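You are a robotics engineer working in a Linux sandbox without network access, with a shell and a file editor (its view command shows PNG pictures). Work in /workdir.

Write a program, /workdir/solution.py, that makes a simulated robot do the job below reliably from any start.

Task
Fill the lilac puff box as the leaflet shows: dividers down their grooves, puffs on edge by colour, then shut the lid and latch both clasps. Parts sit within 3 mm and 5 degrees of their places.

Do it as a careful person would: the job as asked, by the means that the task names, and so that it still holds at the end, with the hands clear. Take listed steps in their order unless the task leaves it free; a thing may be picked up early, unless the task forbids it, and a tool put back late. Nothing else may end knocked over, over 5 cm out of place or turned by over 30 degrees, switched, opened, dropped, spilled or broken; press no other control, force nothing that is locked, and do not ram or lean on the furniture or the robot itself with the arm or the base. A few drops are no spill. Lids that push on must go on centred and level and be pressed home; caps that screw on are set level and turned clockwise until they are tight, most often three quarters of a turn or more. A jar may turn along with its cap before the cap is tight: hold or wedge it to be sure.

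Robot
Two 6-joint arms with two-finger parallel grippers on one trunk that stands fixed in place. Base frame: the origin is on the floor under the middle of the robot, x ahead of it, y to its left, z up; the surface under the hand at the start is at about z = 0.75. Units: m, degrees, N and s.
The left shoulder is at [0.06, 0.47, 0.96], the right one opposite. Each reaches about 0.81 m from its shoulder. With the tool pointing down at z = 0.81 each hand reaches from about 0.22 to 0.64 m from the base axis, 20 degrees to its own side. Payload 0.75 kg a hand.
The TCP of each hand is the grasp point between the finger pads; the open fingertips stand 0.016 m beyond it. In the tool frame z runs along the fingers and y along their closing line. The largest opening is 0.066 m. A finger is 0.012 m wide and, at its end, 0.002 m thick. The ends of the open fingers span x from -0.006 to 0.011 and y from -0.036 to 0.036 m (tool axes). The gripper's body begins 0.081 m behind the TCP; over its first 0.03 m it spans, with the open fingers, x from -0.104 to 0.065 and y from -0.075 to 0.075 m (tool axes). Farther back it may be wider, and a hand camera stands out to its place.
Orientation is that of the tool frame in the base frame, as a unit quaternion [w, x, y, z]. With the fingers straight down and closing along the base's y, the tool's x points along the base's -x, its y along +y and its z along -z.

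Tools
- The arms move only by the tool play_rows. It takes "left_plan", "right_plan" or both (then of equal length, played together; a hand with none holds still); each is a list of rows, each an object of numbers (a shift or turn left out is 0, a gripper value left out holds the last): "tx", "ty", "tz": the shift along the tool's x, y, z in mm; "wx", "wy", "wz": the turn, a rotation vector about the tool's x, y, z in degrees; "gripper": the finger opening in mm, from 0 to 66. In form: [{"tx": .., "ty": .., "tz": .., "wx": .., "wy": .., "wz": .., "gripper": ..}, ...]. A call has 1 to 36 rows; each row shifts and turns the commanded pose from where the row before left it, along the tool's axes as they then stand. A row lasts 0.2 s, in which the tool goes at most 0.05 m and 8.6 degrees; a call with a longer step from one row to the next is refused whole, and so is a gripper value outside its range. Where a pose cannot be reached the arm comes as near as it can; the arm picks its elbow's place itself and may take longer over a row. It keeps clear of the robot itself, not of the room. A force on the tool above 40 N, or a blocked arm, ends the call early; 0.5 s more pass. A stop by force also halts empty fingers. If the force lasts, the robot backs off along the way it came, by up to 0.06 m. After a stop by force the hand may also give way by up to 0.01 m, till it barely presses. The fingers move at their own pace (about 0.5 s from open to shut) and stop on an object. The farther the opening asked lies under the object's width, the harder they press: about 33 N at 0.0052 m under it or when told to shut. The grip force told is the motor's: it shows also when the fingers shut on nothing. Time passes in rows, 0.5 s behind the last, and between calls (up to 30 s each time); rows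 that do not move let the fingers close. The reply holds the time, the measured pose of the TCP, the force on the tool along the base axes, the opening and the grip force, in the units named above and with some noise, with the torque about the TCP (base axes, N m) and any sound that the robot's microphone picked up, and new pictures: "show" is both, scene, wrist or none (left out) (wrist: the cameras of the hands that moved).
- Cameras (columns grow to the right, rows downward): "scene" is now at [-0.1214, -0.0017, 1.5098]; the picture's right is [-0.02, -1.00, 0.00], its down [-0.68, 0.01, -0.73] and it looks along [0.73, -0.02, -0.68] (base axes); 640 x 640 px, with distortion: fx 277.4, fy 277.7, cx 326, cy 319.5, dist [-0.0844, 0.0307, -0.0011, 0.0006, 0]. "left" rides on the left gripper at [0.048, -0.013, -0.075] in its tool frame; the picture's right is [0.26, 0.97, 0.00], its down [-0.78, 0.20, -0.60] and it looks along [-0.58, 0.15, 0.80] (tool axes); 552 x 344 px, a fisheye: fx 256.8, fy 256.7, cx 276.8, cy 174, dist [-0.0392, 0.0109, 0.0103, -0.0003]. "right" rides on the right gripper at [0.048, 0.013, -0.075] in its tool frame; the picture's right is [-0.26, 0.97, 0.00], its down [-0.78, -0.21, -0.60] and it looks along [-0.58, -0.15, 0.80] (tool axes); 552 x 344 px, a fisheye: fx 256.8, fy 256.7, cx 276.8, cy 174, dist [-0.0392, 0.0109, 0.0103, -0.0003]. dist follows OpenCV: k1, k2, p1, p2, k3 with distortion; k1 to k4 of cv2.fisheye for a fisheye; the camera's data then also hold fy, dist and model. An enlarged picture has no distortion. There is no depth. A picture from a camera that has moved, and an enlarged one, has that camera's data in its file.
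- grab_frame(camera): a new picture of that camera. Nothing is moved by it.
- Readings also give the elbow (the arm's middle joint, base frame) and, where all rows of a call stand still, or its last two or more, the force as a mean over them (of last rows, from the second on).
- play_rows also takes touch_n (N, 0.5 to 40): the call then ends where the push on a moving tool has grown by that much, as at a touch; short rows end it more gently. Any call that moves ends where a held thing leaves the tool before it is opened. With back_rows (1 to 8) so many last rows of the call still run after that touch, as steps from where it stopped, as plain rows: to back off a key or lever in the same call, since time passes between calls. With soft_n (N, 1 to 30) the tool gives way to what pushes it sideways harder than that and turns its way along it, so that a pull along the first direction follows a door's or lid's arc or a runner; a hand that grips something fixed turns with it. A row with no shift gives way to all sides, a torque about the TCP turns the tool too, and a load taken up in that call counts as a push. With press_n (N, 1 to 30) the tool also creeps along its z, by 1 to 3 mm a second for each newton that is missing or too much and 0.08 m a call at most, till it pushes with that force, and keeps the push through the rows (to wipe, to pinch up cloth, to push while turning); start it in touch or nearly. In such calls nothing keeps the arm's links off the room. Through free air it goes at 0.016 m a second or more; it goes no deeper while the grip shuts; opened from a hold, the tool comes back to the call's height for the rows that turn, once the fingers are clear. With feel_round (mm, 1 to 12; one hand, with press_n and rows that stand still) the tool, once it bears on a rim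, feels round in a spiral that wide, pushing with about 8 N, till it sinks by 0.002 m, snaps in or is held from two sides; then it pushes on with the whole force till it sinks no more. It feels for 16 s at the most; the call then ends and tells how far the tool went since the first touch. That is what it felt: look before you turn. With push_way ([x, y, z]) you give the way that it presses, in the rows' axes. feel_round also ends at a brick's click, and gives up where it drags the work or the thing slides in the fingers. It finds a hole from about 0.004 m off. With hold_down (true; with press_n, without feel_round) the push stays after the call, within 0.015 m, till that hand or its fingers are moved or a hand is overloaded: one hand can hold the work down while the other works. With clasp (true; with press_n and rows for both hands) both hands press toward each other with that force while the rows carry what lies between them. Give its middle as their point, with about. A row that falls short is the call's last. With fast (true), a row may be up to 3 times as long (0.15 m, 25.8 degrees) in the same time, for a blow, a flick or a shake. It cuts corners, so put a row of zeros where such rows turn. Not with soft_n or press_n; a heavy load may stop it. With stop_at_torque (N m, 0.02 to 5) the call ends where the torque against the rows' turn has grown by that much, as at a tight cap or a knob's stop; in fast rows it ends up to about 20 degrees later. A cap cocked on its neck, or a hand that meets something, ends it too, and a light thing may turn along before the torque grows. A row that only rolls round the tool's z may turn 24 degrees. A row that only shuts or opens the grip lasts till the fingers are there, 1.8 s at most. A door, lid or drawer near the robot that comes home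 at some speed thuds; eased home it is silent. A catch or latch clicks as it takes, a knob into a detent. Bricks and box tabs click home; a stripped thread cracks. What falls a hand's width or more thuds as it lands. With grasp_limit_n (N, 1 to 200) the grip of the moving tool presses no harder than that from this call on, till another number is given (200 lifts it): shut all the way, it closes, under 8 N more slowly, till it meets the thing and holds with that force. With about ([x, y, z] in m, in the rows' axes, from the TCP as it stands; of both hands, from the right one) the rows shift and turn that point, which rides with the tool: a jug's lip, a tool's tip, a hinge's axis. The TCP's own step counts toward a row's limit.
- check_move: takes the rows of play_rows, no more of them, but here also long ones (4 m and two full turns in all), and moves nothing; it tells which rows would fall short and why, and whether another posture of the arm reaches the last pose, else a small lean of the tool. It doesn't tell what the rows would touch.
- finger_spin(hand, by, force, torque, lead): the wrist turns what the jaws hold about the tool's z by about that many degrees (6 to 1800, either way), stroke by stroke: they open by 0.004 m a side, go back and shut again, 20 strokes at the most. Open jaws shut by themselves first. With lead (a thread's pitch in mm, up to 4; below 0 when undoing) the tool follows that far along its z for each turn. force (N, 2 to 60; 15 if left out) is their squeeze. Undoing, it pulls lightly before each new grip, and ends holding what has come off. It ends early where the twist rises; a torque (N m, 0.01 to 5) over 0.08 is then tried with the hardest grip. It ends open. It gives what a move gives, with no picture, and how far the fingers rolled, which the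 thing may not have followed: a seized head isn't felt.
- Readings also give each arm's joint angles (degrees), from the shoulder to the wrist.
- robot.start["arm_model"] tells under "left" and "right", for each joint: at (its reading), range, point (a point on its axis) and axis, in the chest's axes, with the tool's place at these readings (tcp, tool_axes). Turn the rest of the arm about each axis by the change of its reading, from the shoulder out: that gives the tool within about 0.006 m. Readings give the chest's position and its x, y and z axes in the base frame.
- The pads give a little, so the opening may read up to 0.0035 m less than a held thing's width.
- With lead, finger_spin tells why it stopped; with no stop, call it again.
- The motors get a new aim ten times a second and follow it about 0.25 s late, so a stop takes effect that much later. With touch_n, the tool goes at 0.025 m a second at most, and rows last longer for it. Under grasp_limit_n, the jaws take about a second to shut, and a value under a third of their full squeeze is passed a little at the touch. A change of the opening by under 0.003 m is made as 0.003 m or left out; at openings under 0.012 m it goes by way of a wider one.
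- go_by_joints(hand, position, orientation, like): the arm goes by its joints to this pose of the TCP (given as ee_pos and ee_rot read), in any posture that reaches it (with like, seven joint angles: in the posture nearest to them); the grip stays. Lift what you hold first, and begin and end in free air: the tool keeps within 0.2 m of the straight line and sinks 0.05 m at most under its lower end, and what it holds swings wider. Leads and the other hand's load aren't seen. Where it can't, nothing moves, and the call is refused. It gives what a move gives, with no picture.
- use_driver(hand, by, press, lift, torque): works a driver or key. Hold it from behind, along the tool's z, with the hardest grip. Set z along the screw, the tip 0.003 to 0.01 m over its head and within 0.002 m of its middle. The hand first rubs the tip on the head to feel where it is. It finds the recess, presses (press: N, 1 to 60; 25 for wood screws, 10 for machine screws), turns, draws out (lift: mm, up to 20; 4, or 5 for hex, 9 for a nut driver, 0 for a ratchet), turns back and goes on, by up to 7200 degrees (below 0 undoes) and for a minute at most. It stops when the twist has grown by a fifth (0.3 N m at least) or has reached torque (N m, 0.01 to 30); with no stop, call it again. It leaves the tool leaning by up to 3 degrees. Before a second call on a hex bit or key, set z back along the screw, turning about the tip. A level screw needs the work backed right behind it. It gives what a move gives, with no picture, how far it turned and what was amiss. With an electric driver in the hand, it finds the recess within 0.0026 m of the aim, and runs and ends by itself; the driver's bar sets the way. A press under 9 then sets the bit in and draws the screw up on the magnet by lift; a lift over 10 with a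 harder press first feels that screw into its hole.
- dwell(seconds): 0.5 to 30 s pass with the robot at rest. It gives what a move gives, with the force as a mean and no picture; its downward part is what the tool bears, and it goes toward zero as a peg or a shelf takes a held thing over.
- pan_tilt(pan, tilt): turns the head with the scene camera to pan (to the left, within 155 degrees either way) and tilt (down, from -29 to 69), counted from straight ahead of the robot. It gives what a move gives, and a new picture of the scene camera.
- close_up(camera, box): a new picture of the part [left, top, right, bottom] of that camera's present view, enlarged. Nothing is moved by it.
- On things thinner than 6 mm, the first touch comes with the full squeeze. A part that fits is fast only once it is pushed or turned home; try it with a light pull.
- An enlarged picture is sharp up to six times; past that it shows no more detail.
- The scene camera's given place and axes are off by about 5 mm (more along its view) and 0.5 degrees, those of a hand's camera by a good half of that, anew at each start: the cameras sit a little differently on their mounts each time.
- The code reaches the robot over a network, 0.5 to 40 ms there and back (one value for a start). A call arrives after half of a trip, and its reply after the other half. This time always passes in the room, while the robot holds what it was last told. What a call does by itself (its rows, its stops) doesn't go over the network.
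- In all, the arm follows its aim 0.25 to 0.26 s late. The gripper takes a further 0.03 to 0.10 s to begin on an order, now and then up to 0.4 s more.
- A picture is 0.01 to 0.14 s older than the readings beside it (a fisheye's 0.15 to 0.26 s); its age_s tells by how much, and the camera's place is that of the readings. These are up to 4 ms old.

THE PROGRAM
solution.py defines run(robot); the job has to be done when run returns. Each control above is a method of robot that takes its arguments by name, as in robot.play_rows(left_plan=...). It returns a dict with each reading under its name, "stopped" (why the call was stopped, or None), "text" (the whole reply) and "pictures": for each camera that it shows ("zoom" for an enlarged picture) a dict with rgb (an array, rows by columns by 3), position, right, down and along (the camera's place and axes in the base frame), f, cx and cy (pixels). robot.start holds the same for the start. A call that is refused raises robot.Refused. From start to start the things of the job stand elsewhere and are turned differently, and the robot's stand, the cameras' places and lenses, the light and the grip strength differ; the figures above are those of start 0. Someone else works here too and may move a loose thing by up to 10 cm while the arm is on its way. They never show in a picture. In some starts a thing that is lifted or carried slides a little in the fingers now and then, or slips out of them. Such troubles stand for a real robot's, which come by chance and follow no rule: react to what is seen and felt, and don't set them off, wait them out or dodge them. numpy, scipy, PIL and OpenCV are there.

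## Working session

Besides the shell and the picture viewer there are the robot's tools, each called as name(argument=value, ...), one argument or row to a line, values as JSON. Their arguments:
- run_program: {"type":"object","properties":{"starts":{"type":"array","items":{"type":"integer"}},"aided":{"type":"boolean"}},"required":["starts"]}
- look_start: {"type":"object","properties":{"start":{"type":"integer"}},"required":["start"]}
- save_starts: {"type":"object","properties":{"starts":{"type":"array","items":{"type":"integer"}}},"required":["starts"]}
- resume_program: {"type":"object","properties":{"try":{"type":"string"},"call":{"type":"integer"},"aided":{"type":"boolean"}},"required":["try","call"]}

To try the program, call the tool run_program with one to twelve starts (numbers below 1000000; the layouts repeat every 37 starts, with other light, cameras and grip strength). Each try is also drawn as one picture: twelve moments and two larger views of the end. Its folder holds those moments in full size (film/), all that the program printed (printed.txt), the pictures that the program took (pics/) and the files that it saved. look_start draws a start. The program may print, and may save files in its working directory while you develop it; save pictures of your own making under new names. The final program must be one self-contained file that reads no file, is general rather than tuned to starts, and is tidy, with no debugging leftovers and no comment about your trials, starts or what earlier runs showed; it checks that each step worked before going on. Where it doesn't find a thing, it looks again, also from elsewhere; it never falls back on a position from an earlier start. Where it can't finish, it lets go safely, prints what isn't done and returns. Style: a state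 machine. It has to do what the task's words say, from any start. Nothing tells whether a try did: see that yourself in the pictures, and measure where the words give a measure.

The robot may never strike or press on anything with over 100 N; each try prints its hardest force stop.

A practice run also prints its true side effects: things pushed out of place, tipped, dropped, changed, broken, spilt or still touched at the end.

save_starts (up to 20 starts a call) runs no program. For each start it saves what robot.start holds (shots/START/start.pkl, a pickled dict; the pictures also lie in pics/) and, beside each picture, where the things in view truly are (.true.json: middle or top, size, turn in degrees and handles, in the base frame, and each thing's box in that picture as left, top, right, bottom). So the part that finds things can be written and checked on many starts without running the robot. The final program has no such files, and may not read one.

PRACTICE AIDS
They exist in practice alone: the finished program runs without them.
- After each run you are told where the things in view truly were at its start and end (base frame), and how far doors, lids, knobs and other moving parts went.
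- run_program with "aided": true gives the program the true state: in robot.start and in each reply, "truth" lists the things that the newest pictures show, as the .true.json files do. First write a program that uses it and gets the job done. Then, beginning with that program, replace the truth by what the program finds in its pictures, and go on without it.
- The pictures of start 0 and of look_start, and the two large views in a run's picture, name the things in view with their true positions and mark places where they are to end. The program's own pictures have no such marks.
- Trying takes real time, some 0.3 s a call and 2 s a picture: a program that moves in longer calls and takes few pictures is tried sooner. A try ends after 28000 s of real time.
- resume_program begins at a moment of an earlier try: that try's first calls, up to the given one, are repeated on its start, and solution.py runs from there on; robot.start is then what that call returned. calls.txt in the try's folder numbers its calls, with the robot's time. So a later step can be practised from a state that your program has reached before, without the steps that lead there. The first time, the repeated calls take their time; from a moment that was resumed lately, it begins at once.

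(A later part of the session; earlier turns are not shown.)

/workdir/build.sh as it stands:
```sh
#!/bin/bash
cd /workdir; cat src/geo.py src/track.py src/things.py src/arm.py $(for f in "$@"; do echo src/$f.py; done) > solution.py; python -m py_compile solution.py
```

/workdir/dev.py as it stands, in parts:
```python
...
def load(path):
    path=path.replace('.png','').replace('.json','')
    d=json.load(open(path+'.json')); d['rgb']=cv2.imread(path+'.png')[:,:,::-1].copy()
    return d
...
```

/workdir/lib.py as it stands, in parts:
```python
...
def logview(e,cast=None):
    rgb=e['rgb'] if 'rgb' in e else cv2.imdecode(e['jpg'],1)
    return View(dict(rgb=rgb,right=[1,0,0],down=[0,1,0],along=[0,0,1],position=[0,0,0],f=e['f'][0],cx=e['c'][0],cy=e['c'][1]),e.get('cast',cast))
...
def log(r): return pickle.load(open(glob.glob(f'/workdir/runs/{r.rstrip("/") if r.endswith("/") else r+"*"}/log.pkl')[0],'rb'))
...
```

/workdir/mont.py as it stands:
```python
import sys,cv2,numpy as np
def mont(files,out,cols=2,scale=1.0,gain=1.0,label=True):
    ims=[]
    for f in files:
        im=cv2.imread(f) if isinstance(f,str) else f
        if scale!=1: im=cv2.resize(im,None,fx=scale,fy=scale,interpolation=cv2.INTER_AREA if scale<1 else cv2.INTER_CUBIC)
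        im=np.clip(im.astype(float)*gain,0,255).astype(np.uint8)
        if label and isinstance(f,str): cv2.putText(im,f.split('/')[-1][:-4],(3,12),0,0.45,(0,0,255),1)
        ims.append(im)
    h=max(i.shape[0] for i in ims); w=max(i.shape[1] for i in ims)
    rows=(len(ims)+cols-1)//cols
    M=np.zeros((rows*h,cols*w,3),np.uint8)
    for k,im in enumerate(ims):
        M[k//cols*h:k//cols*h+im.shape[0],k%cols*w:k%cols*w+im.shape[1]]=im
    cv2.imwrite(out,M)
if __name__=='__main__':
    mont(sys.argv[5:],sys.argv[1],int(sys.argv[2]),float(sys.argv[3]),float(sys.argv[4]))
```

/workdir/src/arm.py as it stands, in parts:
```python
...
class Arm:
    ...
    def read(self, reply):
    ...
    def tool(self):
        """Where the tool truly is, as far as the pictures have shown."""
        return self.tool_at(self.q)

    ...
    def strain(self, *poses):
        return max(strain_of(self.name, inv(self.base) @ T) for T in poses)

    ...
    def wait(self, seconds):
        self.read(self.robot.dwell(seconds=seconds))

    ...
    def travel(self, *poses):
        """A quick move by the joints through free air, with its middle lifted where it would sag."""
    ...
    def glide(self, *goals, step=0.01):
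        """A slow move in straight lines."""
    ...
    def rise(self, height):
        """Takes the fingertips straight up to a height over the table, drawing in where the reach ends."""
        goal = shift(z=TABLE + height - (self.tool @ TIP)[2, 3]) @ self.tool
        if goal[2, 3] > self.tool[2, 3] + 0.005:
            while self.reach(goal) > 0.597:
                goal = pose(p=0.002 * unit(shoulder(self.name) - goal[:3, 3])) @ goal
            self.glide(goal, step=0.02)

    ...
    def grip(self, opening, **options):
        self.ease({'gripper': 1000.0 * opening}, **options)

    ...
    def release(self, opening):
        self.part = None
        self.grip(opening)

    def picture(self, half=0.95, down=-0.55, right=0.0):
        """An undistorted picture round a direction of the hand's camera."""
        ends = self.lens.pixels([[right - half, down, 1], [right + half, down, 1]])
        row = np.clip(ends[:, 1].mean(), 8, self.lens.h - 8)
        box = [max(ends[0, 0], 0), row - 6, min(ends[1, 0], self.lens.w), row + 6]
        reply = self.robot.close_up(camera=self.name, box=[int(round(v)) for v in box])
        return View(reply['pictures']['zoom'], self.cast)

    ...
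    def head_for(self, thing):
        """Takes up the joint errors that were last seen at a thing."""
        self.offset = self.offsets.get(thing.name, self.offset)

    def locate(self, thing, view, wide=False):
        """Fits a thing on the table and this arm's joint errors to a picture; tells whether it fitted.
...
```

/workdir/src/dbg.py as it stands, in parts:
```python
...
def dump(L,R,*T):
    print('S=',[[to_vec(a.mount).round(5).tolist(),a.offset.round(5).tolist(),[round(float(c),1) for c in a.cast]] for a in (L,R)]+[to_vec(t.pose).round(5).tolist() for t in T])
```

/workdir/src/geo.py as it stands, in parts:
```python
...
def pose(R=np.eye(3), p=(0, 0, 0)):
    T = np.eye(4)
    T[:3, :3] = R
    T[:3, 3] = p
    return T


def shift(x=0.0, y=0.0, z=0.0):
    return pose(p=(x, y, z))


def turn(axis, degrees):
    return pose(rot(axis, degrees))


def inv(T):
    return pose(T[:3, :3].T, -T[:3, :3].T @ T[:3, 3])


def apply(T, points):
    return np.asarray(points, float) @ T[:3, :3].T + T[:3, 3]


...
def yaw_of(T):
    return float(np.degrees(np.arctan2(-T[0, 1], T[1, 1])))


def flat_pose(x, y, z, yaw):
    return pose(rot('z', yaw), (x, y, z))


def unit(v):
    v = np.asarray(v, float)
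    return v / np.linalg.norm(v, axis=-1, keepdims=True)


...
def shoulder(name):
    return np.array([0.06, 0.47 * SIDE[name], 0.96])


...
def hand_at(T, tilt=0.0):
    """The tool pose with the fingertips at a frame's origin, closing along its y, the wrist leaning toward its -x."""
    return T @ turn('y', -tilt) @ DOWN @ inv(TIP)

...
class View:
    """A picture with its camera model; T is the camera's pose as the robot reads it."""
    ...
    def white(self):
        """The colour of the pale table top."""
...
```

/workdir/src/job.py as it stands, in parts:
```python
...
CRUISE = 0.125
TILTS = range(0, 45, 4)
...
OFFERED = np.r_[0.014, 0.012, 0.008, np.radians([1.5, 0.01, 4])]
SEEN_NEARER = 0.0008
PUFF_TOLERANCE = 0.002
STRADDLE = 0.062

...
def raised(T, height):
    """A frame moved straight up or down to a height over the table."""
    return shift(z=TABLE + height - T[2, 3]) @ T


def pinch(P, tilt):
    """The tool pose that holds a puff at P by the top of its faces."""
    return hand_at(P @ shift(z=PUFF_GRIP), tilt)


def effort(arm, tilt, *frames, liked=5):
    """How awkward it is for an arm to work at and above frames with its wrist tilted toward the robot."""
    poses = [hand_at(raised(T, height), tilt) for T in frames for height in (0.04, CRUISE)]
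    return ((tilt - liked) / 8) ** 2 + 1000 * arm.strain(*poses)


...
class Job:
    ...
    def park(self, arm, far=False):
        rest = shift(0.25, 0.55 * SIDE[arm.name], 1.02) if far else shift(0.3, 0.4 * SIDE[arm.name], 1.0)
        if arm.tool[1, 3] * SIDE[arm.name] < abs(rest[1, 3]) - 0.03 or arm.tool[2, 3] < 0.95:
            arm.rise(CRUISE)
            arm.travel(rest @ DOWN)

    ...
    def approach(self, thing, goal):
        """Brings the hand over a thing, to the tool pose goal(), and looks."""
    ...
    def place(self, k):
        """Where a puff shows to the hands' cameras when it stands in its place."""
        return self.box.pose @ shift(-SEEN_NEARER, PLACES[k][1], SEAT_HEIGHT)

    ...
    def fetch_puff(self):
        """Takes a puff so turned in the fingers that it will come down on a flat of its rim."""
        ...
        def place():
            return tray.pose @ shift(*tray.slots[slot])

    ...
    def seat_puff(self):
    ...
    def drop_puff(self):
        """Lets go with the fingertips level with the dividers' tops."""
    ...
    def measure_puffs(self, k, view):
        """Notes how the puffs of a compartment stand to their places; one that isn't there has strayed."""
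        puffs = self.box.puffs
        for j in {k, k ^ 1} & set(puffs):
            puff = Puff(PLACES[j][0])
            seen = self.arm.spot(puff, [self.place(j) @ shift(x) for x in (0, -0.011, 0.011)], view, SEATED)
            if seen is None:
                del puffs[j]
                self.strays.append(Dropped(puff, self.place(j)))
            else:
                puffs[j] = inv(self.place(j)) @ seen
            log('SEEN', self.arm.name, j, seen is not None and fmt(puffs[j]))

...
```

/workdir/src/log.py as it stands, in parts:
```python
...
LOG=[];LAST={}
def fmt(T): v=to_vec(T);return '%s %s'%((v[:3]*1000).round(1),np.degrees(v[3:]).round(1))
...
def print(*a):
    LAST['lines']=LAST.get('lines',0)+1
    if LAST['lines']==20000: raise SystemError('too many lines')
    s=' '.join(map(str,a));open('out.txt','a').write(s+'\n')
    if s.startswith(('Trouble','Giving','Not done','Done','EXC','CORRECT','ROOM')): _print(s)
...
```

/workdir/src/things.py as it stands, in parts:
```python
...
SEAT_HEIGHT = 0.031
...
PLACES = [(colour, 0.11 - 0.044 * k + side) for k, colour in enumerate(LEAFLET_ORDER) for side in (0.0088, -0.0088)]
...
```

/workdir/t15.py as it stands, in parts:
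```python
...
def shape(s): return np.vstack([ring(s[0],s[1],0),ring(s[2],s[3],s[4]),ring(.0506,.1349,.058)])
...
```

```bash
cd /workdir && cp -r src old/src_035 && python - <<'EOF'
import re
s=open('src/job.py').read()
s=s.replace("""SEEN_NEARER = 0.0008
PUFF_TOLERANCE = 0.002
""","""SEEN_NEARER = 0.001
SIGHT_SLOPE = 0.75
PUFF_TOLERANCE = 0.0017
""")
s=s.replace("shift(-SEEN_NEARER, PLACES[k][1], SEAT_HEIGHT)","shift(-SEEN_NEARER, 0.995 * PLACES[k][1] - 0.0002, SEAT_HEIGHT)")
s=s.replace("""                puffs[j] = inv(self.place(j)) @ seen
""","""                off = inv(self.place(j)) @ seen
                puffs[j] = shift(SIGHT_SLOPE * off[2, 3], 0, -off[2, 3]) @ off
""")
open('src/job.py','w').write(s)
EOF
cat > src/p7.py <<'EOF'

def truth_now(job):
    t=job.robot.grab_frame(camera='scene')['truth'];return t['things'] if isinstance(t,dict) else t
def probe(job):
    rng=np.random.default_rng(int(abs(job.robot.start['right_ee_pos'][0])*1e4)+int(abs(job.robot.start['left_ee_pos'][1])*1e4))
    def until(stop):
        state=job.choose if job.box.pose is not None else job.begin
        while True:
            try:
                nxt=state()
            except (Trouble,job.robot.Refused) as e:
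                print('Trouble',e);job.strays=[];nxt=job.choose
                if isinstance(e,Dropped): return
            if stop(nxt): return
            state=nxt
    until(lambda s:len(job.box.dividers)==5 and s==job.choose)
    job.attempts['room']=1;job.placer=lambda k:job.right
    arm=job.right;box=job.box;D=[]
    ks=[k for k in range(12) if min(effort(arm,t,job.place(k)) for t in TILTS)<12]
    print('reachable',ks)
    def shots(tag,colour,P):
        arm.grip(0.066);arm.rise(CRUISE);arm.wait(2)
        tr=truth_now(job);c=[x for x in tr if 'cushion' in x['name'] and colour in x['name']]
        print('DROP',tag,colour,'from',fmt(inv(box.pose)@P),[((apply(inv(box.pose),x['centre'])*1000).round(),round(x['yaw']-yaw_of(box.pose)),x['tilt']) for x in c])
        for h,near in((0.2,0),(0.115,1)):
            at=P[:3,3]
            if near and c: at=min((np.array(x['centre']) for x in c),key=lambda p:np.linalg.norm(p[:2]-P[:2,3]))
            F=raised(pose(box.pose[:3,:3],at),h);inward=unit((shoulder(arm.name)-F[:3,3])*[1,1,0])
            try: arm.travel(min([hand_at(pose(p=d*inward)@F,t) for d in np.arange(0,0.2,0.01) for t in(10,0)],key=lambda T:arm.strain(T)))
            except Trouble as e: print('Trouble',e);continue
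            v=arm.picture(1.0,-0.4);t2=LAST['truth'];t2=t2['things'] if isinstance(t2,dict) else t2
            th=min((box,job.tray),key=lambda t:np.linalg.norm(t.pose[:3,3]-at));arm.head_for(th);arm.locate(th,v)
            LOG[v.no].update(stray=colour,tag=tag,near=near,origin=P,truth=tr,truth2=t2,known=dict(box.puffs),full=set(job.tray.full),colours=job.tray.colours)
            pickle.dump(LOG,open('log.pkl','wb'))
    real={}
    for k in range(12):
        box.puffs={j:np.eye(4) for j in range(k)};job.strays=[]
        try:
            job.fetch_puff()
            colour=arm.part.colour
            if k in ks and k%2==0 and rng.random()<0.7:
                job.seat_puff();job.drop_puff();continue
            if k in ks:
                tag='own';off=shift(*(rng.normal(size=2)*[0.008,0.006]),rng.uniform(0.03,0.09))@turn('z',rng.normal()*5)
                job.approach(box,lambda:job.place(k)@off@shift(z=0.09-off[2,3])@inv(arm.held));arm.glide(job.place(k)@off@inv(arm.held))
            else:
                arm.rise(CRUISE);tag=['table','lid','tray','top'][k%4]
                F={'table':flat_pose(0.3,-0.06+rng.normal()*0.03,0.98,35),'lid':box.pose@shift(0.08,-0.06,0.11)@turn('z',rng.normal()*10),'tray':job.tray.pose@shift(*(rng.normal(size=2)*0.04),0.11),'top':box.pose@shift(0,rng.uniform(-0.12,0),0.11)@turn('z',rng.uniform(30,60))}[tag]
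                arm.travel(min([pinch(F,t) for t in TILTS],key=lambda T:arm.strain(T)))
            P=arm.tool@arm.held;arm.release(0.03);shots(tag,colour,P)
        except (Trouble,job.robot.Refused) as e:
            print('Trouble',e)
            if arm.part: arm.release(0.03)
    job.park(arm,far=True);job.park(job.left,far=True)
    v=View(job.robot.pan_tilt(pan=0,tilt=52)['pictures']['scene'])
EOF
./build.sh job log p7 && python - <<'EOF'
import json
t=json.load(open('/workdir/shots/1/pics/000_scene.true.json')) if False else None
import glob
print(glob.glob('/workdir/shots/1/*')+glob.glob('/workdir/shots/1/*/*'))
EOF
```

```text
['/workdir/shots/1/start.pkl', '/workdir/shots/1/pics', '/workdir/shots/1/pics/000_scene.png', '/workdir/shots/1/pics/000_left.json', '/workdir/shots/1/pics/000_left.png', '/workdir/shots/1/pics/000_scene.json', '/workdir/shots/1/pics/000_scene.true.json', '/workdir/shots/1/pics/000_right.true.json', '/workdir/shots/1/pics/000_right.png', '/workdir/shots/1/pics/000_left.true.json', '/workdir/shots/1/pics/000_right.json']
```

run_program(
  starts=[3,9,12,17,20,26],
  aided=true,
)

```text
start 3: the program ran to its end; ended at 605 s after 426 calls; force stops 0; side effects: pb pink puff1 on the floor; picture: runs/036_start3/film.png
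truly, at the start (base frame, m): lilac puff box middle [0.416, 0.036, 0.779], turned -102.0 degrees; divider middle [0.476, 0.408, 0.785], turned -83.0 degrees; divider middle [0.481, 0.37, 0.785], turned -83.0 degrees; divider middle [0.485, 0.332, 0.785], turned -83.0 degrees; divider middle [0.49, 0.295, 0.785], turned -83.0 degrees; divider middle [0.495, 0.257, 0.785], turned -83.0 degrees; brown cushion puff middle [0.417, -0.184, 0.785], turned -15.0 degrees; brown cushion puff middle [0.455, -0.356, 0.785], turned -15.0 degrees; purple cushion puff middle [0.313, -0.265, 0.785], turned -15.0 degrees; purple cushion puff middle [0.481, -0.255, 0.785], turned -15.0 degrees; pink cushion puff middle [0.378, -0.335, 0.785], turned -15.0 degrees; pink cushion puff middle [0.34, -0.164, 0.785], turned -15.0 degrees; yellow cushion puff middle [0.404, -0.235, 0.785], turned -15.0 degrees; yellow cushion puff middle [0.468, -0.305, 0.785], turned -15.0 degrees; green cushion puff middle [0.327, -0.214, 0.785], turned -15.0 degrees; green cushion puff middle [0.391, -0.285, 0.785], turned -15.0 degrees
truly, at the end (base frame, m): lilac puff box middle [0.411, 0.042, 0.779], turned -103.0 degrees; divider middle [0.434, 0.126, 0.781], turned -103.0 degrees; divider middle [0.424, 0.083, 0.781], turned -103.0 degrees; divider middle [0.413, 0.042, 0.781], turned -103.0 degrees; divider middle [0.404, -0.002, 0.781], turned -103.0 degrees; divider middle [0.394, -0.044, 0.781], turned -103.0 degrees; brown cushion puff middle [0.303, -0.044, 0.776], turned -146.0 degrees; brown cushion puff middle [0.496, 0.006, 0.806], turned -80.0 degrees; purple cushion puff middle [0.361, -0.243, 0.797], turned -50.0 degrees; purple cushion puff middle [0.381, -0.024, 0.781],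 turned 163.0 degrees; pink cushion puff middle [0.492, -0.029, 0.824], turned -20.0 degrees; pink cushion puff middle [-0.136, -0.774, 0.027], turned 63.0 degrees; yellow cushion puff middle [0.411, 0.029, 0.78], turned -15.0 degrees; yellow cushion puff middle [0.401, 0.015, 0.78], turned -15.0 degrees; green cushion puff middle [0.4, -0.013, 0.78], turned -17.0 degrees; green cushion puff middle [0.419, -0.033, 0.819], turned -155.0 degrees
Done score: n 15 worst P5 1248.8 P3 346.6 P1 227.2 yaw 43

start 9: the program ran to its end; ended at 777 s after 542 calls; force stops 0; side effects: none; picture: runs/036_start9/film.png
truly, at the start (base frame, m): lilac puff box middle [0.45, -0.009, 0.779], turned -71.0 degrees; divider middle [0.53, 0.383, 0.785], turned -118.0 degrees; divider middle [0.512, 0.349, 0.785], turned -118.0 degrees; divider middle [0.495, 0.316, 0.785], turned -118.0 degrees; divider middle [0.477, 0.282, 0.785], turned -118.0 degrees; divider middle [0.459, 0.248, 0.785], turned -118.0 degrees; brown cushion puff middle [0.436, -0.238, 0.785], turned 7.0 degrees; brown cushion puff middle [0.534, -0.384, 0.785], turned 7.0 degrees; purple cushion puff middle [0.369, -0.351, 0.785], turned 7.0 degrees; purple cushion puff middle [0.522, -0.28, 0.785], turned 7.0 degrees; pink cushion puff middle [0.455, -0.393, 0.785], turned 7.0 degrees; pink cushion puff middle [0.357, -0.248, 0.785], turned 7.0 degrees; yellow cushion puff middle [0.442, -0.29, 0.785], turned 7.0 degrees; yellow cushion puff middle [0.528, -0.332, 0.785], turned 7.0 degrees; green cushion puff middle [0.363, -0.3, 0.785], turned 7.0 degrees; green cushion puff middle [0.449, -0.342, 0.785], turned 7.0 degrees
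truly, at the end (base frame, m): lilac puff box middle [0.441, -0.014, 0.779], turned -70.0 degrees; divider middle [0.414, 0.07, 0.781], turned -70.0 degrees; divider middle [0.428, 0.028, 0.781], turned -71.0 degrees; divider middle [0.443, -0.013, 0.781], turned -70.0 degrees; divider middle [0.458, -0.054, 0.781], turned -71.0 degrees; divider middle [0.472, -0.096, 0.781], turned -70.0 degrees; brown cushion puff middle [0.295, -0.066, 0.777], turned -146.0 degrees; brown cushion puff middle [0.397, 0.083, 0.781], turned 17.0 degrees; purple cushion puff middle [0.417, 0.059, 0.78], turned 16.0 degrees; purple cushion puff middle [0.439, 0.041, 0.78], turned 19.0 degrees; pink cushion puff middle [0.456, 0.002, 0.78], turned -158.0 degrees; pink cushion puff middle [0.434, 0.015, 0.781], turned 21.0 degrees; yellow cushion puff middle [0.45, -0.026, 0.781], turned 20.0 degrees; yellow cushion puff middle [0.456, -0.042, 0.78], turned 18.0 degrees; green cushion puff middle [0.462, -0.067, 0.78], turned 20.0 degrees; green cushion puff middle [0.454, -0.088, 0.78], turned 20.0 degrees
Done score: n 15 worst P1 187.3 P5 17.7 P3 15.1 yaw 15

start 12: the program ran to its end; ended at 504 s after 366 calls; force stops 0; side effects: none; picture: runs/036_start12/film.png
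truly, at the start (base frame, m): lilac puff box middle [0.406, 0.113, 0.779], turned -91.0 degrees; divider middle [0.328, 0.476, 0.785], turned -56.0 degrees; divider middle [0.349, 0.445, 0.785], turned -56.0 degrees; divider middle [0.37, 0.413, 0.785], turned -56.0 degrees; divider middle [0.391, 0.381, 0.785], turned -56.0 degrees; divider middle [0.412, 0.35, 0.785], turned -56.0 degrees; brown cushion puff middle [0.427, -0.08, 0.785], turned -1.0 degrees; brown cushion puff middle [0.504, -0.238, 0.785], turned -1.0 degrees; purple cushion puff middle [0.345, -0.182, 0.785], turned -1.0 degrees; purple cushion puff middle [0.506, -0.134, 0.785], turned -1.0 degrees; pink cushion puff middle [0.424, -0.236, 0.785], turned -1.0 degrees; pink cushion puff middle [0.347, -0.078, 0.785], turned -1.0 degrees; yellow cushion puff middle [0.426, -0.132, 0.785], turned -1.0 degrees; yellow cushion puff middle [0.505, -0.186, 0.785], turned -1.0 degrees; green cushion puff middle [0.346, -0.13, 0.785], turned -1.0 degrees; green cushion puff middle [0.425, -0.184, 0.785], turned -1.0 degrees
truly, at the end (base frame, m): lilac puff box middle [0.403, 0.119, 0.779], turned -91.0 degrees; divider middle [0.408, 0.206, 0.781], turned -92.0 degrees; divider middle [0.407, 0.162, 0.781], turned -91.0 degrees; divider middle [0.406, 0.119, 0.781], turned -91.0 degrees; divider middle [0.405, 0.075, 0.781], turned -91.0 degrees; divider middle [0.404, 0.032, 0.781], turned -91.0 degrees; brown cushion puff middle [0.201, -0.142, 0.777], turned 176.0 degrees; brown cushion puff middle [0.508, -0.238, 0.785], turned 177.0 degrees; purple cushion puff middle [0.255, -0.145, 0.777], turned -2.0 degrees; purple cushion puff middle [0.401, -0.001, 0.781], turned -3.0 degrees;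 pink cushion puff middle [0.424, -0.236, 0.785], turned -1.0 degrees; pink cushion puff middle [0.327, -0.01, 0.776], turned -144.0 degrees; yellow cushion puff middle [0.395, -0.399, 0.758], turned 126.0 degrees; yellow cushion puff middle [0.406, 0.094, 0.781], turned 19.0 degrees; green cushion puff middle [0.205, -0.124, 0.776], turned 174.0 degrees; green cushion puff middle [0.391, 0.042, 0.781], turned -2.0 degrees
Trouble the right arm cannot reach [0.48 0.07 0.89]
Trouble the right arm cannot reach [0.47 0.06 0.89]
Done score: n 15 worst P7 487.7 P1 468.9 P1 416.9 yaw 37

start 17: the program ran to its end; ended at 585 s after 428 calls; force stops 0; side effects: none; picture: runs/036_start17/film.png
truly, at the start (base frame, m): lilac puff box middle [0.432, 0.078, 0.779], turned -89.0 degrees; divider middle [0.503, 0.449, 0.785], turned -82.0 degrees; divider middle [0.508, 0.411, 0.785], turned -82.0 degrees; divider middle [0.514, 0.374, 0.785], turned -82.0 degrees; divider middle [0.519, 0.336, 0.785], turned -82.0 degrees; divider middle [0.524, 0.298, 0.785], turned -82.0 degrees; brown cushion puff middle [0.509, -0.133, 0.785], turned 6.0 degrees; brown cushion puff middle [0.604, -0.28, 0.785], turned 6.0 degrees; purple cushion puff middle [0.44, -0.245, 0.785], turned 6.0 degrees; purple cushion puff middle [0.594, -0.177, 0.785], turned 6.0 degrees; pink cushion puff middle [0.524, -0.288, 0.785], turned 6.0 degrees; pink cushion puff middle [0.429, -0.141, 0.785], turned 6.0 degrees; yellow cushion puff middle [0.514, -0.185, 0.785], turned 6.0 degrees; yellow cushion puff middle [0.599, -0.228, 0.785], turned 6.0 degrees; green cushion puff middle [0.434, -0.193, 0.785], turned 6.0 degrees; green cushion puff middle [0.519, -0.237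, 0.785], turned 6.0 degrees
truly, at the end (base frame, m): lilac puff box middle [0.46, 0.06, 0.779], turned -96.0 degrees; divider middle [0.472, 0.147, 0.781], turned -96.0 degrees; divider middle [0.468, 0.103, 0.781], turned -96.0 degrees; divider middle [0.463, 0.059, 0.781], turned -96.0 degrees; divider middle [0.458, 0.016, 0.781], turned -96.0 degrees; divider middle [0.455, -0.027, 0.781], turned -96.0 degrees; brown cushion puff middle [0.332, 0.086, 0.758], turned 98.0 degrees; brown cushion puff middle [0.551, 0.034, 0.806], turned -28.0 degrees; purple cushion puff middle [0.485, -0.223, 0.797], turned -175.0 degrees; purple cushion puff middle [0.47, -0.052, 0.782], turned -129.0 degrees; pink cushion puff middle [0.545, 0.003, 0.818], turned -74.0 degrees; pink cushion puff middle [0.296, -0.046, 0.777], turned -144.0 degrees; yellow cushion puff middle [0.575, -0.203, 0.796], turned -174.0 degrees; yellow cushion puff middle [0.444, 0.033, 0.781], turned -12.0 degrees; green cushion puff middle [0.46, 0.003, 0.781], turned -7.0 degrees; green cushion puff middle [0.438, -0.011, 0.781], turned -7.0 degrees
Trouble the box is not where it was
Done score: n 15 worst P3 340.4 P7 259.7 P5 205.7 yaw 42

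start 20: the program ran to its end; ended at 580 s after 423 calls; force stops 0; side effects: none; picture: runs/036_start20/film.png
truly, at the start (base frame, m): lilac puff box middle [0.405, 0.067, 0.779], turned -90.0 degrees; divider middle [0.464, 0.465, 0.785], turned -89.0 degrees; divider middle [0.464, 0.427, 0.785], turned -89.0 degrees; divider middle [0.464, 0.389, 0.785], turned -89.0 degrees; divider middle [0.465, 0.351, 0.785], turned -89.0 degrees; divider middle [0.465, 0.313, 0.785], turned -89.0 degrees; brown cushion puff middle [0.41, -0.149, 0.785], turned 10.0 degrees; brown cushion puff middle [0.516, -0.289, 0.785], turned 10.0 degrees; purple cushion puff middle [0.349, -0.265, 0.785], turned 10.0 degrees; purple cushion puff middle [0.498, -0.186, 0.785], turned 10.0 degrees; pink cushion puff middle [0.437, -0.302, 0.785], turned 10.0 degrees; pink cushion puff middle [0.332, -0.162, 0.785], turned 10.0 degrees; yellow cushion puff middle [0.419, -0.2, 0.785], turned 10.0 degrees; yellow cushion puff middle [0.507, -0.237, 0.785], turned 10.0 degrees; green cushion puff middle [0.34, -0.213, 0.785], turned 10.0 degrees; green cushion puff middle [0.428, -0.251, 0.785], turned 10.0 degrees
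truly, at the end (base frame, m): lilac puff box middle [0.377, 0.043, 0.779], turned -96.0 degrees; divider middle [0.389, 0.129, 0.781], turned -96.0 degrees; divider middle [0.384, 0.086, 0.781], turned -96.0 degrees; divider middle [0.379, 0.043, 0.781], turned -96.0 degrees; divider middle [0.375, -0.002, 0.781], turned -96.0 degrees; divider middle [0.371, -0.045, 0.781], turned -96.0 degrees; brown cushion puff middle [0.308, -0.062, 0.776], turned -102.0 degrees; brown cushion puff middle [0.468, 0.021, 0.806], turned -40.0 degrees; purple cushion puff middle [0.397, -0.188, 0.796], turned -168.0 degrees; purple cushion puff middle [0.4, 0.018, 0.781], turned -144.0 degrees; pink cushion puff middle [0.458, -0.023, 0.825], turned -4.0 degrees; pink cushion puff middle [0.285, -0.011, 0.758], turned -124.0 degrees; yellow cushion puff middle [0.359, 0.032, 0.781], turned -1.0 degrees; yellow cushion puff middle [0.356, 0.011, 0.81], turned -11.0 degrees; green cushion puff middle [0.383, -0.018, 0.78], turned -3.0 degrees; green cushion puff middle [0.392, -0.035, 0.78], turned -2.0 degrees
Trouble the box is not where it was
Done score: n 15 worst P3 288.0 P1 220.9 P1 147.3 yaw 42

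start 26: the program ran to its end; ended at 659 s after 460 calls; force stops 0; side effects: none; picture: runs/036_start26/film.png
truly, at the start (base frame, m): lilac puff box middle [0.352, -0.03, 0.779], turned -76.0 degrees; divider middle [0.432, 0.37, 0.785], turned -88.0 degrees; divider middle [0.433, 0.332, 0.785], turned -88.0 degrees; divider middle [0.434, 0.294, 0.785], turned -88.0 degrees; divider middle [0.435, 0.256, 0.785], turned -88.0 degrees; divider middle [0.436, 0.218, 0.785], turned -88.0 degrees; brown cushion puff middle [0.353, -0.267, 0.785], turned 21.0 degrees; brown cushion puff middle [0.483, -0.385, 0.785], turned 21.0 degrees; purple cushion puff middle [0.315, -0.393, 0.785], turned 21.0 degrees; purple cushion puff middle [0.446, -0.287, 0.785], turned 21.0 degrees; pink cushion puff middle [0.408, -0.413, 0.785], turned 21.0 degrees; pink cushion puff middle [0.278, -0.295, 0.785], turned 21.0 degrees; yellow cushion puff middle [0.371, -0.316, 0.785], turned 21.0 degrees; yellow cushion puff middle [0.465, -0.336, 0.785], turned 21.0 degrees; green cushion puff middle [0.297, -0.344, 0.785], turned 21.0 degrees; green cushion puff middle [0.39, -0.364, 0.785], turned 21.0 degrees
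truly, at the end (base frame, m): lilac puff box middle [0.353, -0.027, 0.779], turned -76.0 degrees; divider middle [0.335, 0.058, 0.781], turned -76.0 degrees; divider middle [0.345, 0.016, 0.781], turned -76.0 degrees; divider middle [0.356, -0.026, 0.781], turned -76.0 degrees; divider middle [0.367, -0.069, 0.781], turned -76.0 degrees; divider middle [0.376, -0.111, 0.781], turned -76.0 degrees; brown cushion puff middle [0.332, 0.089, 0.78], turned 22.0 degrees; brown cushion puff middle [0.313, 0.065, 0.781], turned 10.0 degrees; purple cushion puff middle [0.358, 0.039, 0.78], turned 82.0 degrees; purple cushion puff middle [0.342, 0.045, 0.815], turned -65.0 degrees; pink cushion puff middle [0.333, -0.016, 0.78], turned 14.0 degrees; pink cushion puff middle [0.348, 0.004, 0.78], turned 14.0 degrees; yellow cushion puff middle [0.359, -0.039, 0.78], turned 11.0 degrees; yellow cushion puff middle [0.35, -0.057, 0.78], turned 12.0 degrees; green cushion puff middle [0.351, -0.084, 0.78], turned 14.0 degrees; green cushion puff middle [0.361, -0.102, 0.78], turned 23.0 degrees
Done score: n 15 worst P2 34.3 P1 19.4 P5 19.3 yaw 22
```

```bash
cd /workdir && grep -h -E "^(DROP|reachable)" runs/036*/out.txt | sed 's/array//g' | cut -c1-200; cat > t41.py <<'EOF'
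from lib import *
fs=[]
ims=[]
for r in sorted(glob.glob('runs/036*')):
    for i,e in enumerate(log(r[5:]+'/')):
        if 'stray' in e and e['near']:
            v=logview(e);im=np.clip(v.rgb[:,:,::-1]*(200/v.white.max()),0,255).astype(np.uint8);im=cv2.resize(im,(300,300*im.shape[0]//im.shape[1]))
            cv2.putText(im,'%s %d %s %s'%(r[14:],i,e['tag'],e['stray']),(3,14),0,0.5,(0,0,255));ims.append(cv2.resize(im,(300,300)))
print(len(ims),v.rgb.shape,v.f)
while len(ims)%6: ims.append(ims[0]*0)
G=[np.hstack(ims[k:k+6]) for k in range(0,len(ims),6)]
cv2.imwrite('v/m.png',np.vstack(G[:5]));cv2.imwrite('v/m2.png',np.vstack(G[5:]))
EOF
python t41.py
```

```text
reachable [9, 10, 11]
DROP table brown from [-108.2 -252.6  234.1] [-11.5  34.3  35.2] [(([-190., -278.,   27.]), 182, 90), (([ 109., -365.,   35.]), 1, 90)]
DROP tray purple from [ -96.9 -275.9  111.6] [-0.3 37.5  0.5] [(([-143., -280.,   27.]), 1, 90), (([ 108., -261.,   35.]), 1, 90)]
DROP top purple from [  -8.4 -108.4  111.8] [-10.   24.5  43.1] [(([-143., -280.,   27.]), 1, 90), (([  -9., -119.,   31.]), 8, 90)]
DROP table pink from [-111.6 -154.4  233.7] [-12.   36.6  35.1] [(([  28., -359.,   35.]), 0, 90), (([ -74., -135.,   26.]), -143, 90)]
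DROP tray yellow from [  82.8 -356.3  117.6] [ 0.5 39.6 -0.6] [(([   1., -522.,    8.]), 127, 0), (([ 106., -307.,   35.]), 0, 90)]
DROP top yellow from [ -6.8 -23.4 109.5] [-5.2 11.5 43.8] [(([   1., -522.,    8.]), 127, 0), (([  2., -30.,  31.]), 20, 90)]
DROP table green from [-110.5 -206.4  232.9] [-12.2  36.7  34.9] [(([-193., -254.,   26.]), 175, 90), (([  29., -309.,   35.]), 0, 90)]
DROP own green from [-13.1 -77.8  88.7] [ 0.1  0.1 -2.6] [(([-190., -252.,   26.]), 175, 90), (([ -8., -82.,  30.]), -2, 90)]
DROP own blue from [  -8.8 -122.9   94.1] [-0.1  0.3  3.1] []
reachable [7, 8, 9, 10, 11]
DROP table brown from [-151.3  -95.3  234.3] [-12.   40.6  31.5] [(([-103.,   14.,    8.]), 96, 0), (([ 156., -362.,   35.]), 4, 90)]
DROP lid brown from [ 76.8 -55.1 108.2] [-0.1  2.   4.2] [(([-102.,   12.,    8.]), 96, 0), (([ 82., -50.,  75.]), 4, 90)]
DROP tray purple from [  24.  -303.2  115.8] [-1.2 41.8  3.9] [(([  49., -302.,   47.]), -177, 90), (([ 153., -260.,   35.]), 4, 90)]
DROP top purple from [ -8.7 -89.1 112.4] [-14.   30.1  47.2] [(([  49., -302.,   47.]), -177, 90), (([  16., -111.,   66.]), 123, 175)]
DROP table pink from [-147.6 -123.5  234.1] [-13.   42.9  31.5] [(([  81., -367.,   35.]), 4, 90), (([-140., -118.,   27.]), -146, 90)]
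DROP lid pink from [ 73.7 -57.7 108.1] [0.  4.1 2.1] [(([ 82., -30.,  72.]), -63, 0), (([-141., -115.,   27.]), -146, 90)]
DROP tray yellow from [ 115.4 -285.5  114.3] [-1.2 36.   3.8] [(([ 133., -284.,   47.]), -177, 90), (([ 157., -310.,   35.]), 4, 90)]
DROP own yellow from [ -1.9 -34.8  78.9] [-0.  -0.1  0.6] [(([ 134., -284.,   46.]), -176, 90), (([-20., -24.,  31.]), -7, 90)]
DROP own green from [  3.4 -72.  102.9] [ 0.   0.2 -0.5] [(([  2., -54.,  30.]), -2, 90), (([-17., -69.,  30.]), -1, 90)]
DROP own blue from [  14.8 -119.2   90.1] [ -0.1   0.2 -11.4] []
reachable [6, 7, 8, 9, 10, 11]
DROP table brown from [-116.6 -159.4  232.9] [-11.9  38.7  33.3] [(([ -74., -118.,   26.]), -142, 90), (([ 110., -360.,   35.]), 10, 90)]
DROP lid brown from [ 74.8 -57.  105.8] [-0.4  0.2 -3.7] [(([ -77., -110.,   26.]), -143, 90), (([ 78., -48.,  75.]), -1, 90)]
DROP tray purple from [  -9.2 -258.2  113.5] [-3.2 42.4  7.6] [(([  -8., -252.,   46.]), -169, 90), (([  88., -253.,   35.]), 9, 90)]
DROP top purple from [ -9.7  -5.5 106.4] [-6.  17.5 34.1] [(([  -8., -252.,   46.]), -169, 90), (([  3., -15.,  30.]), -69, 65)]
DROP table pink from [-120.2 -125.7  233.3] [-12.7  41.1  32.9] [(([  26., -370.,   35.]), 9, 90), (([-78., -86.,  26.]), -143, 90)]
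DROP lid pink from [ 72.5 -58.8 106.1] [-0.2  6.8 -1.6] [(([ 80., -56.,  75.]), 1, 90), (([-78., -83.,  26.]), -143, 90)]
DROP own yellow from [  6.  -32.2  74.6] [ 0.9 -1.2 -2. ] [(([-28., -12.,  31.]), 7, 83), (([-27., -33.,  63.]), -8, 101)]
DROP own green from [  4.1 -83.2 101.2] [ 0.4 -0.2  1.6] [(([-10., -61.,  31.]), -6, 89), (([ -9., -64.,  70.]), -68, 34)]
DROP own blue from [-12.8 -95.7 117.5] [ 0.1 -0.2 -2.4] []
DROP own blue from [   9.6 -126.1  103.6] [ 0.1  0.1 -2. ] []
reachable [0, 1, 2, 3, 4, 5, 6, 7, 8, 9, 10, 11]
DROP own brown from [  3.5 117.2 118.6] [-0.3  0.   9.6] [(([  6., 114.,  30.]), 8, 90), (([  21., -383.,   35.]), 5, 90)]
DROP own brown from [  9.3  96.9 110.2] [ 0.   0.2 -3.4] [(([ 10., 116.,  30.]), 6, 90), (([-15.,  98.,  31.]), -6, 90)]
DROP own purple from [ 15.9  77.9 112.4] [ 0.1 -0.1  4.4] [(([22., 61., 30.]), 66, 119), (([  17., -277.,   35.]), 5, 90)]
DROP own purple from [ 2.  44.1 91.9] [ 0.1  0.  -7.7] [(([20., 59., 30.]), 66, 119), (([ 4., 40., 84.]), -9, 90)]
DROP own pink from [-10.4  14.9  79.2] [ 0.2  0.3 -0.1] [(([-20.,  11.,  30.]), -2, 90), (([ 0., 26., 30.]), -2, 90)]
DROP own yellow from [-14.9 -29.4 114.6] [ 0.2  0.1 -3.6] [(([ -0., -17.,  30.]), -4, 90), (([-14., -32.,  31.]), -1, 91)]
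DROP own green from [  2.2 -54.4 106.1] [-0.2  0.1 -2.7] [(([-19., -57.,  30.]), -2, 90), (([ -58., -337.,   35.]), 5, 90)]
DROP own green from [-13.7 -75.  114.8] [-0.2  0.1  8.8] [(([-19., -58.,  30.]), -2, 90), (([-14., -78.,  30.]), 7, 90)]
DROP own blue from [   2.2 -122.8   91.5] [0.2 0.3 3.6] []
reachable [6, 7, 8, 9, 10, 11]
DROP table brown from [-105.8 -125.2  232.9] [-14.   31.8  45.3] [(([ -96., -109.,   27.]), -134, 90), (([ 117., -384.,   35.]), -3, 90)]
DROP lid brown from [ 69.5 -57.2 109. ] [-0.8 14.3  4.9] [(([ -91., -106.,   27.]), -134, 90), (([ 79., -56.,  75.]), -1, 90)]
DROP tray purple from [  28.6 -280.4  112.1] [ 0.4 34.2 -1.7] [(([  20., -278.,   46.]), -57, 68), (([ 128., -270.,   35.]), -3, 90)]
DROP top purple from [-10.4 -75.1 112.4] [-15.8  31.9  51.4] [(([  20., -278.,   46.]), -57, 68), (([-13., -67.,  31.]), 138, 102)]
DROP table pink from [ -99.5 -121.3  232.3] [-14.1  31.7  45.6] [(([  43., -374.,   35.]), -3, 90), (([-368., -910., -723.]), 75, 90)]
DROP lid pink from [ 73.5 -58.6 109.1] [-0.   2.4 -9.4] [(([ 92., -53.,  74.]), -8, 90), (([-365., -914., -723.]), 75, 90)]
DROP own yellow from [ -7.3 -29.5  58.3] [-0.4 -0.  -2.8] [(([  4., -11.,  30.]), -3, 90), (([ -3., -27.,  30.]), -3, 90)]
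DROP own green from [ 17.9 -79.9  68.2] [ 0.7 -0.6 -5.5] [(([ -1., -53.,  30.]), -5, 90), (([ 19., -76.,  70.]), 175, 91)]
DROP own blue from [   8.  -118.    74.3] [-0.1  0.1  6. ] []
reachable [1, 2, 3, 4, 5, 6, 7, 8, 9, 10, 11]
DROP table brown from [-171.8   -6.5  231. ] [-4.7 36.4 14. ] [(([-163.,   -3.,   27.]), -167, 90), (([ -50., -385.,   35.]), -14, 90)]
DROP own brown from [-3.2 92.1 84.8] [ 0.1 -0.3 -4.7] [(([-159.,   -0.,   27.]), -167, 90), (([-10., 103.,  31.]), -4, 90)]
DROP own purple from [-0.7 78.5 67.6] [ 0.3  0.2 -8.3] [(([-0., 73., 30.]), -5, 90), (([ -24., -282.,   35.]), -14, 90)]
DROP own purple from [17.1 50.6 70.8] [ 0.1 -0.1  0.5] [(([-2., 74., 30.]), -5, 90), (([12., 48., 30.]), -2, 90)]
DROP own pink from [ 8.7 17.8 83.4] [-0.1 -0.  -1. ] [(([15.,  6., 30.]), -179, 90), (([-1., 26., 31.]), 0, 90)]
DROP own yellow from [  2.8 -31.1  84.4] [ 0.  -0.  -1.4] [(([  3., -17.,  31.]), -1, 90), (([  2., -34.,  30.]), -3, 90)]
DROP own green from [ -3.5 -71.5  88.8] [ 0.4  0.1 -5.1] [(([ -1., -60.,  30.]), -1, 90), (([-16., -77.,  30.]), -1, 90)]
DROP own blue from [   2.7 -115.5   78. ] [-0.3  0.   2.7] []
55 (552, 552, 3) [273.9 273.9]
```

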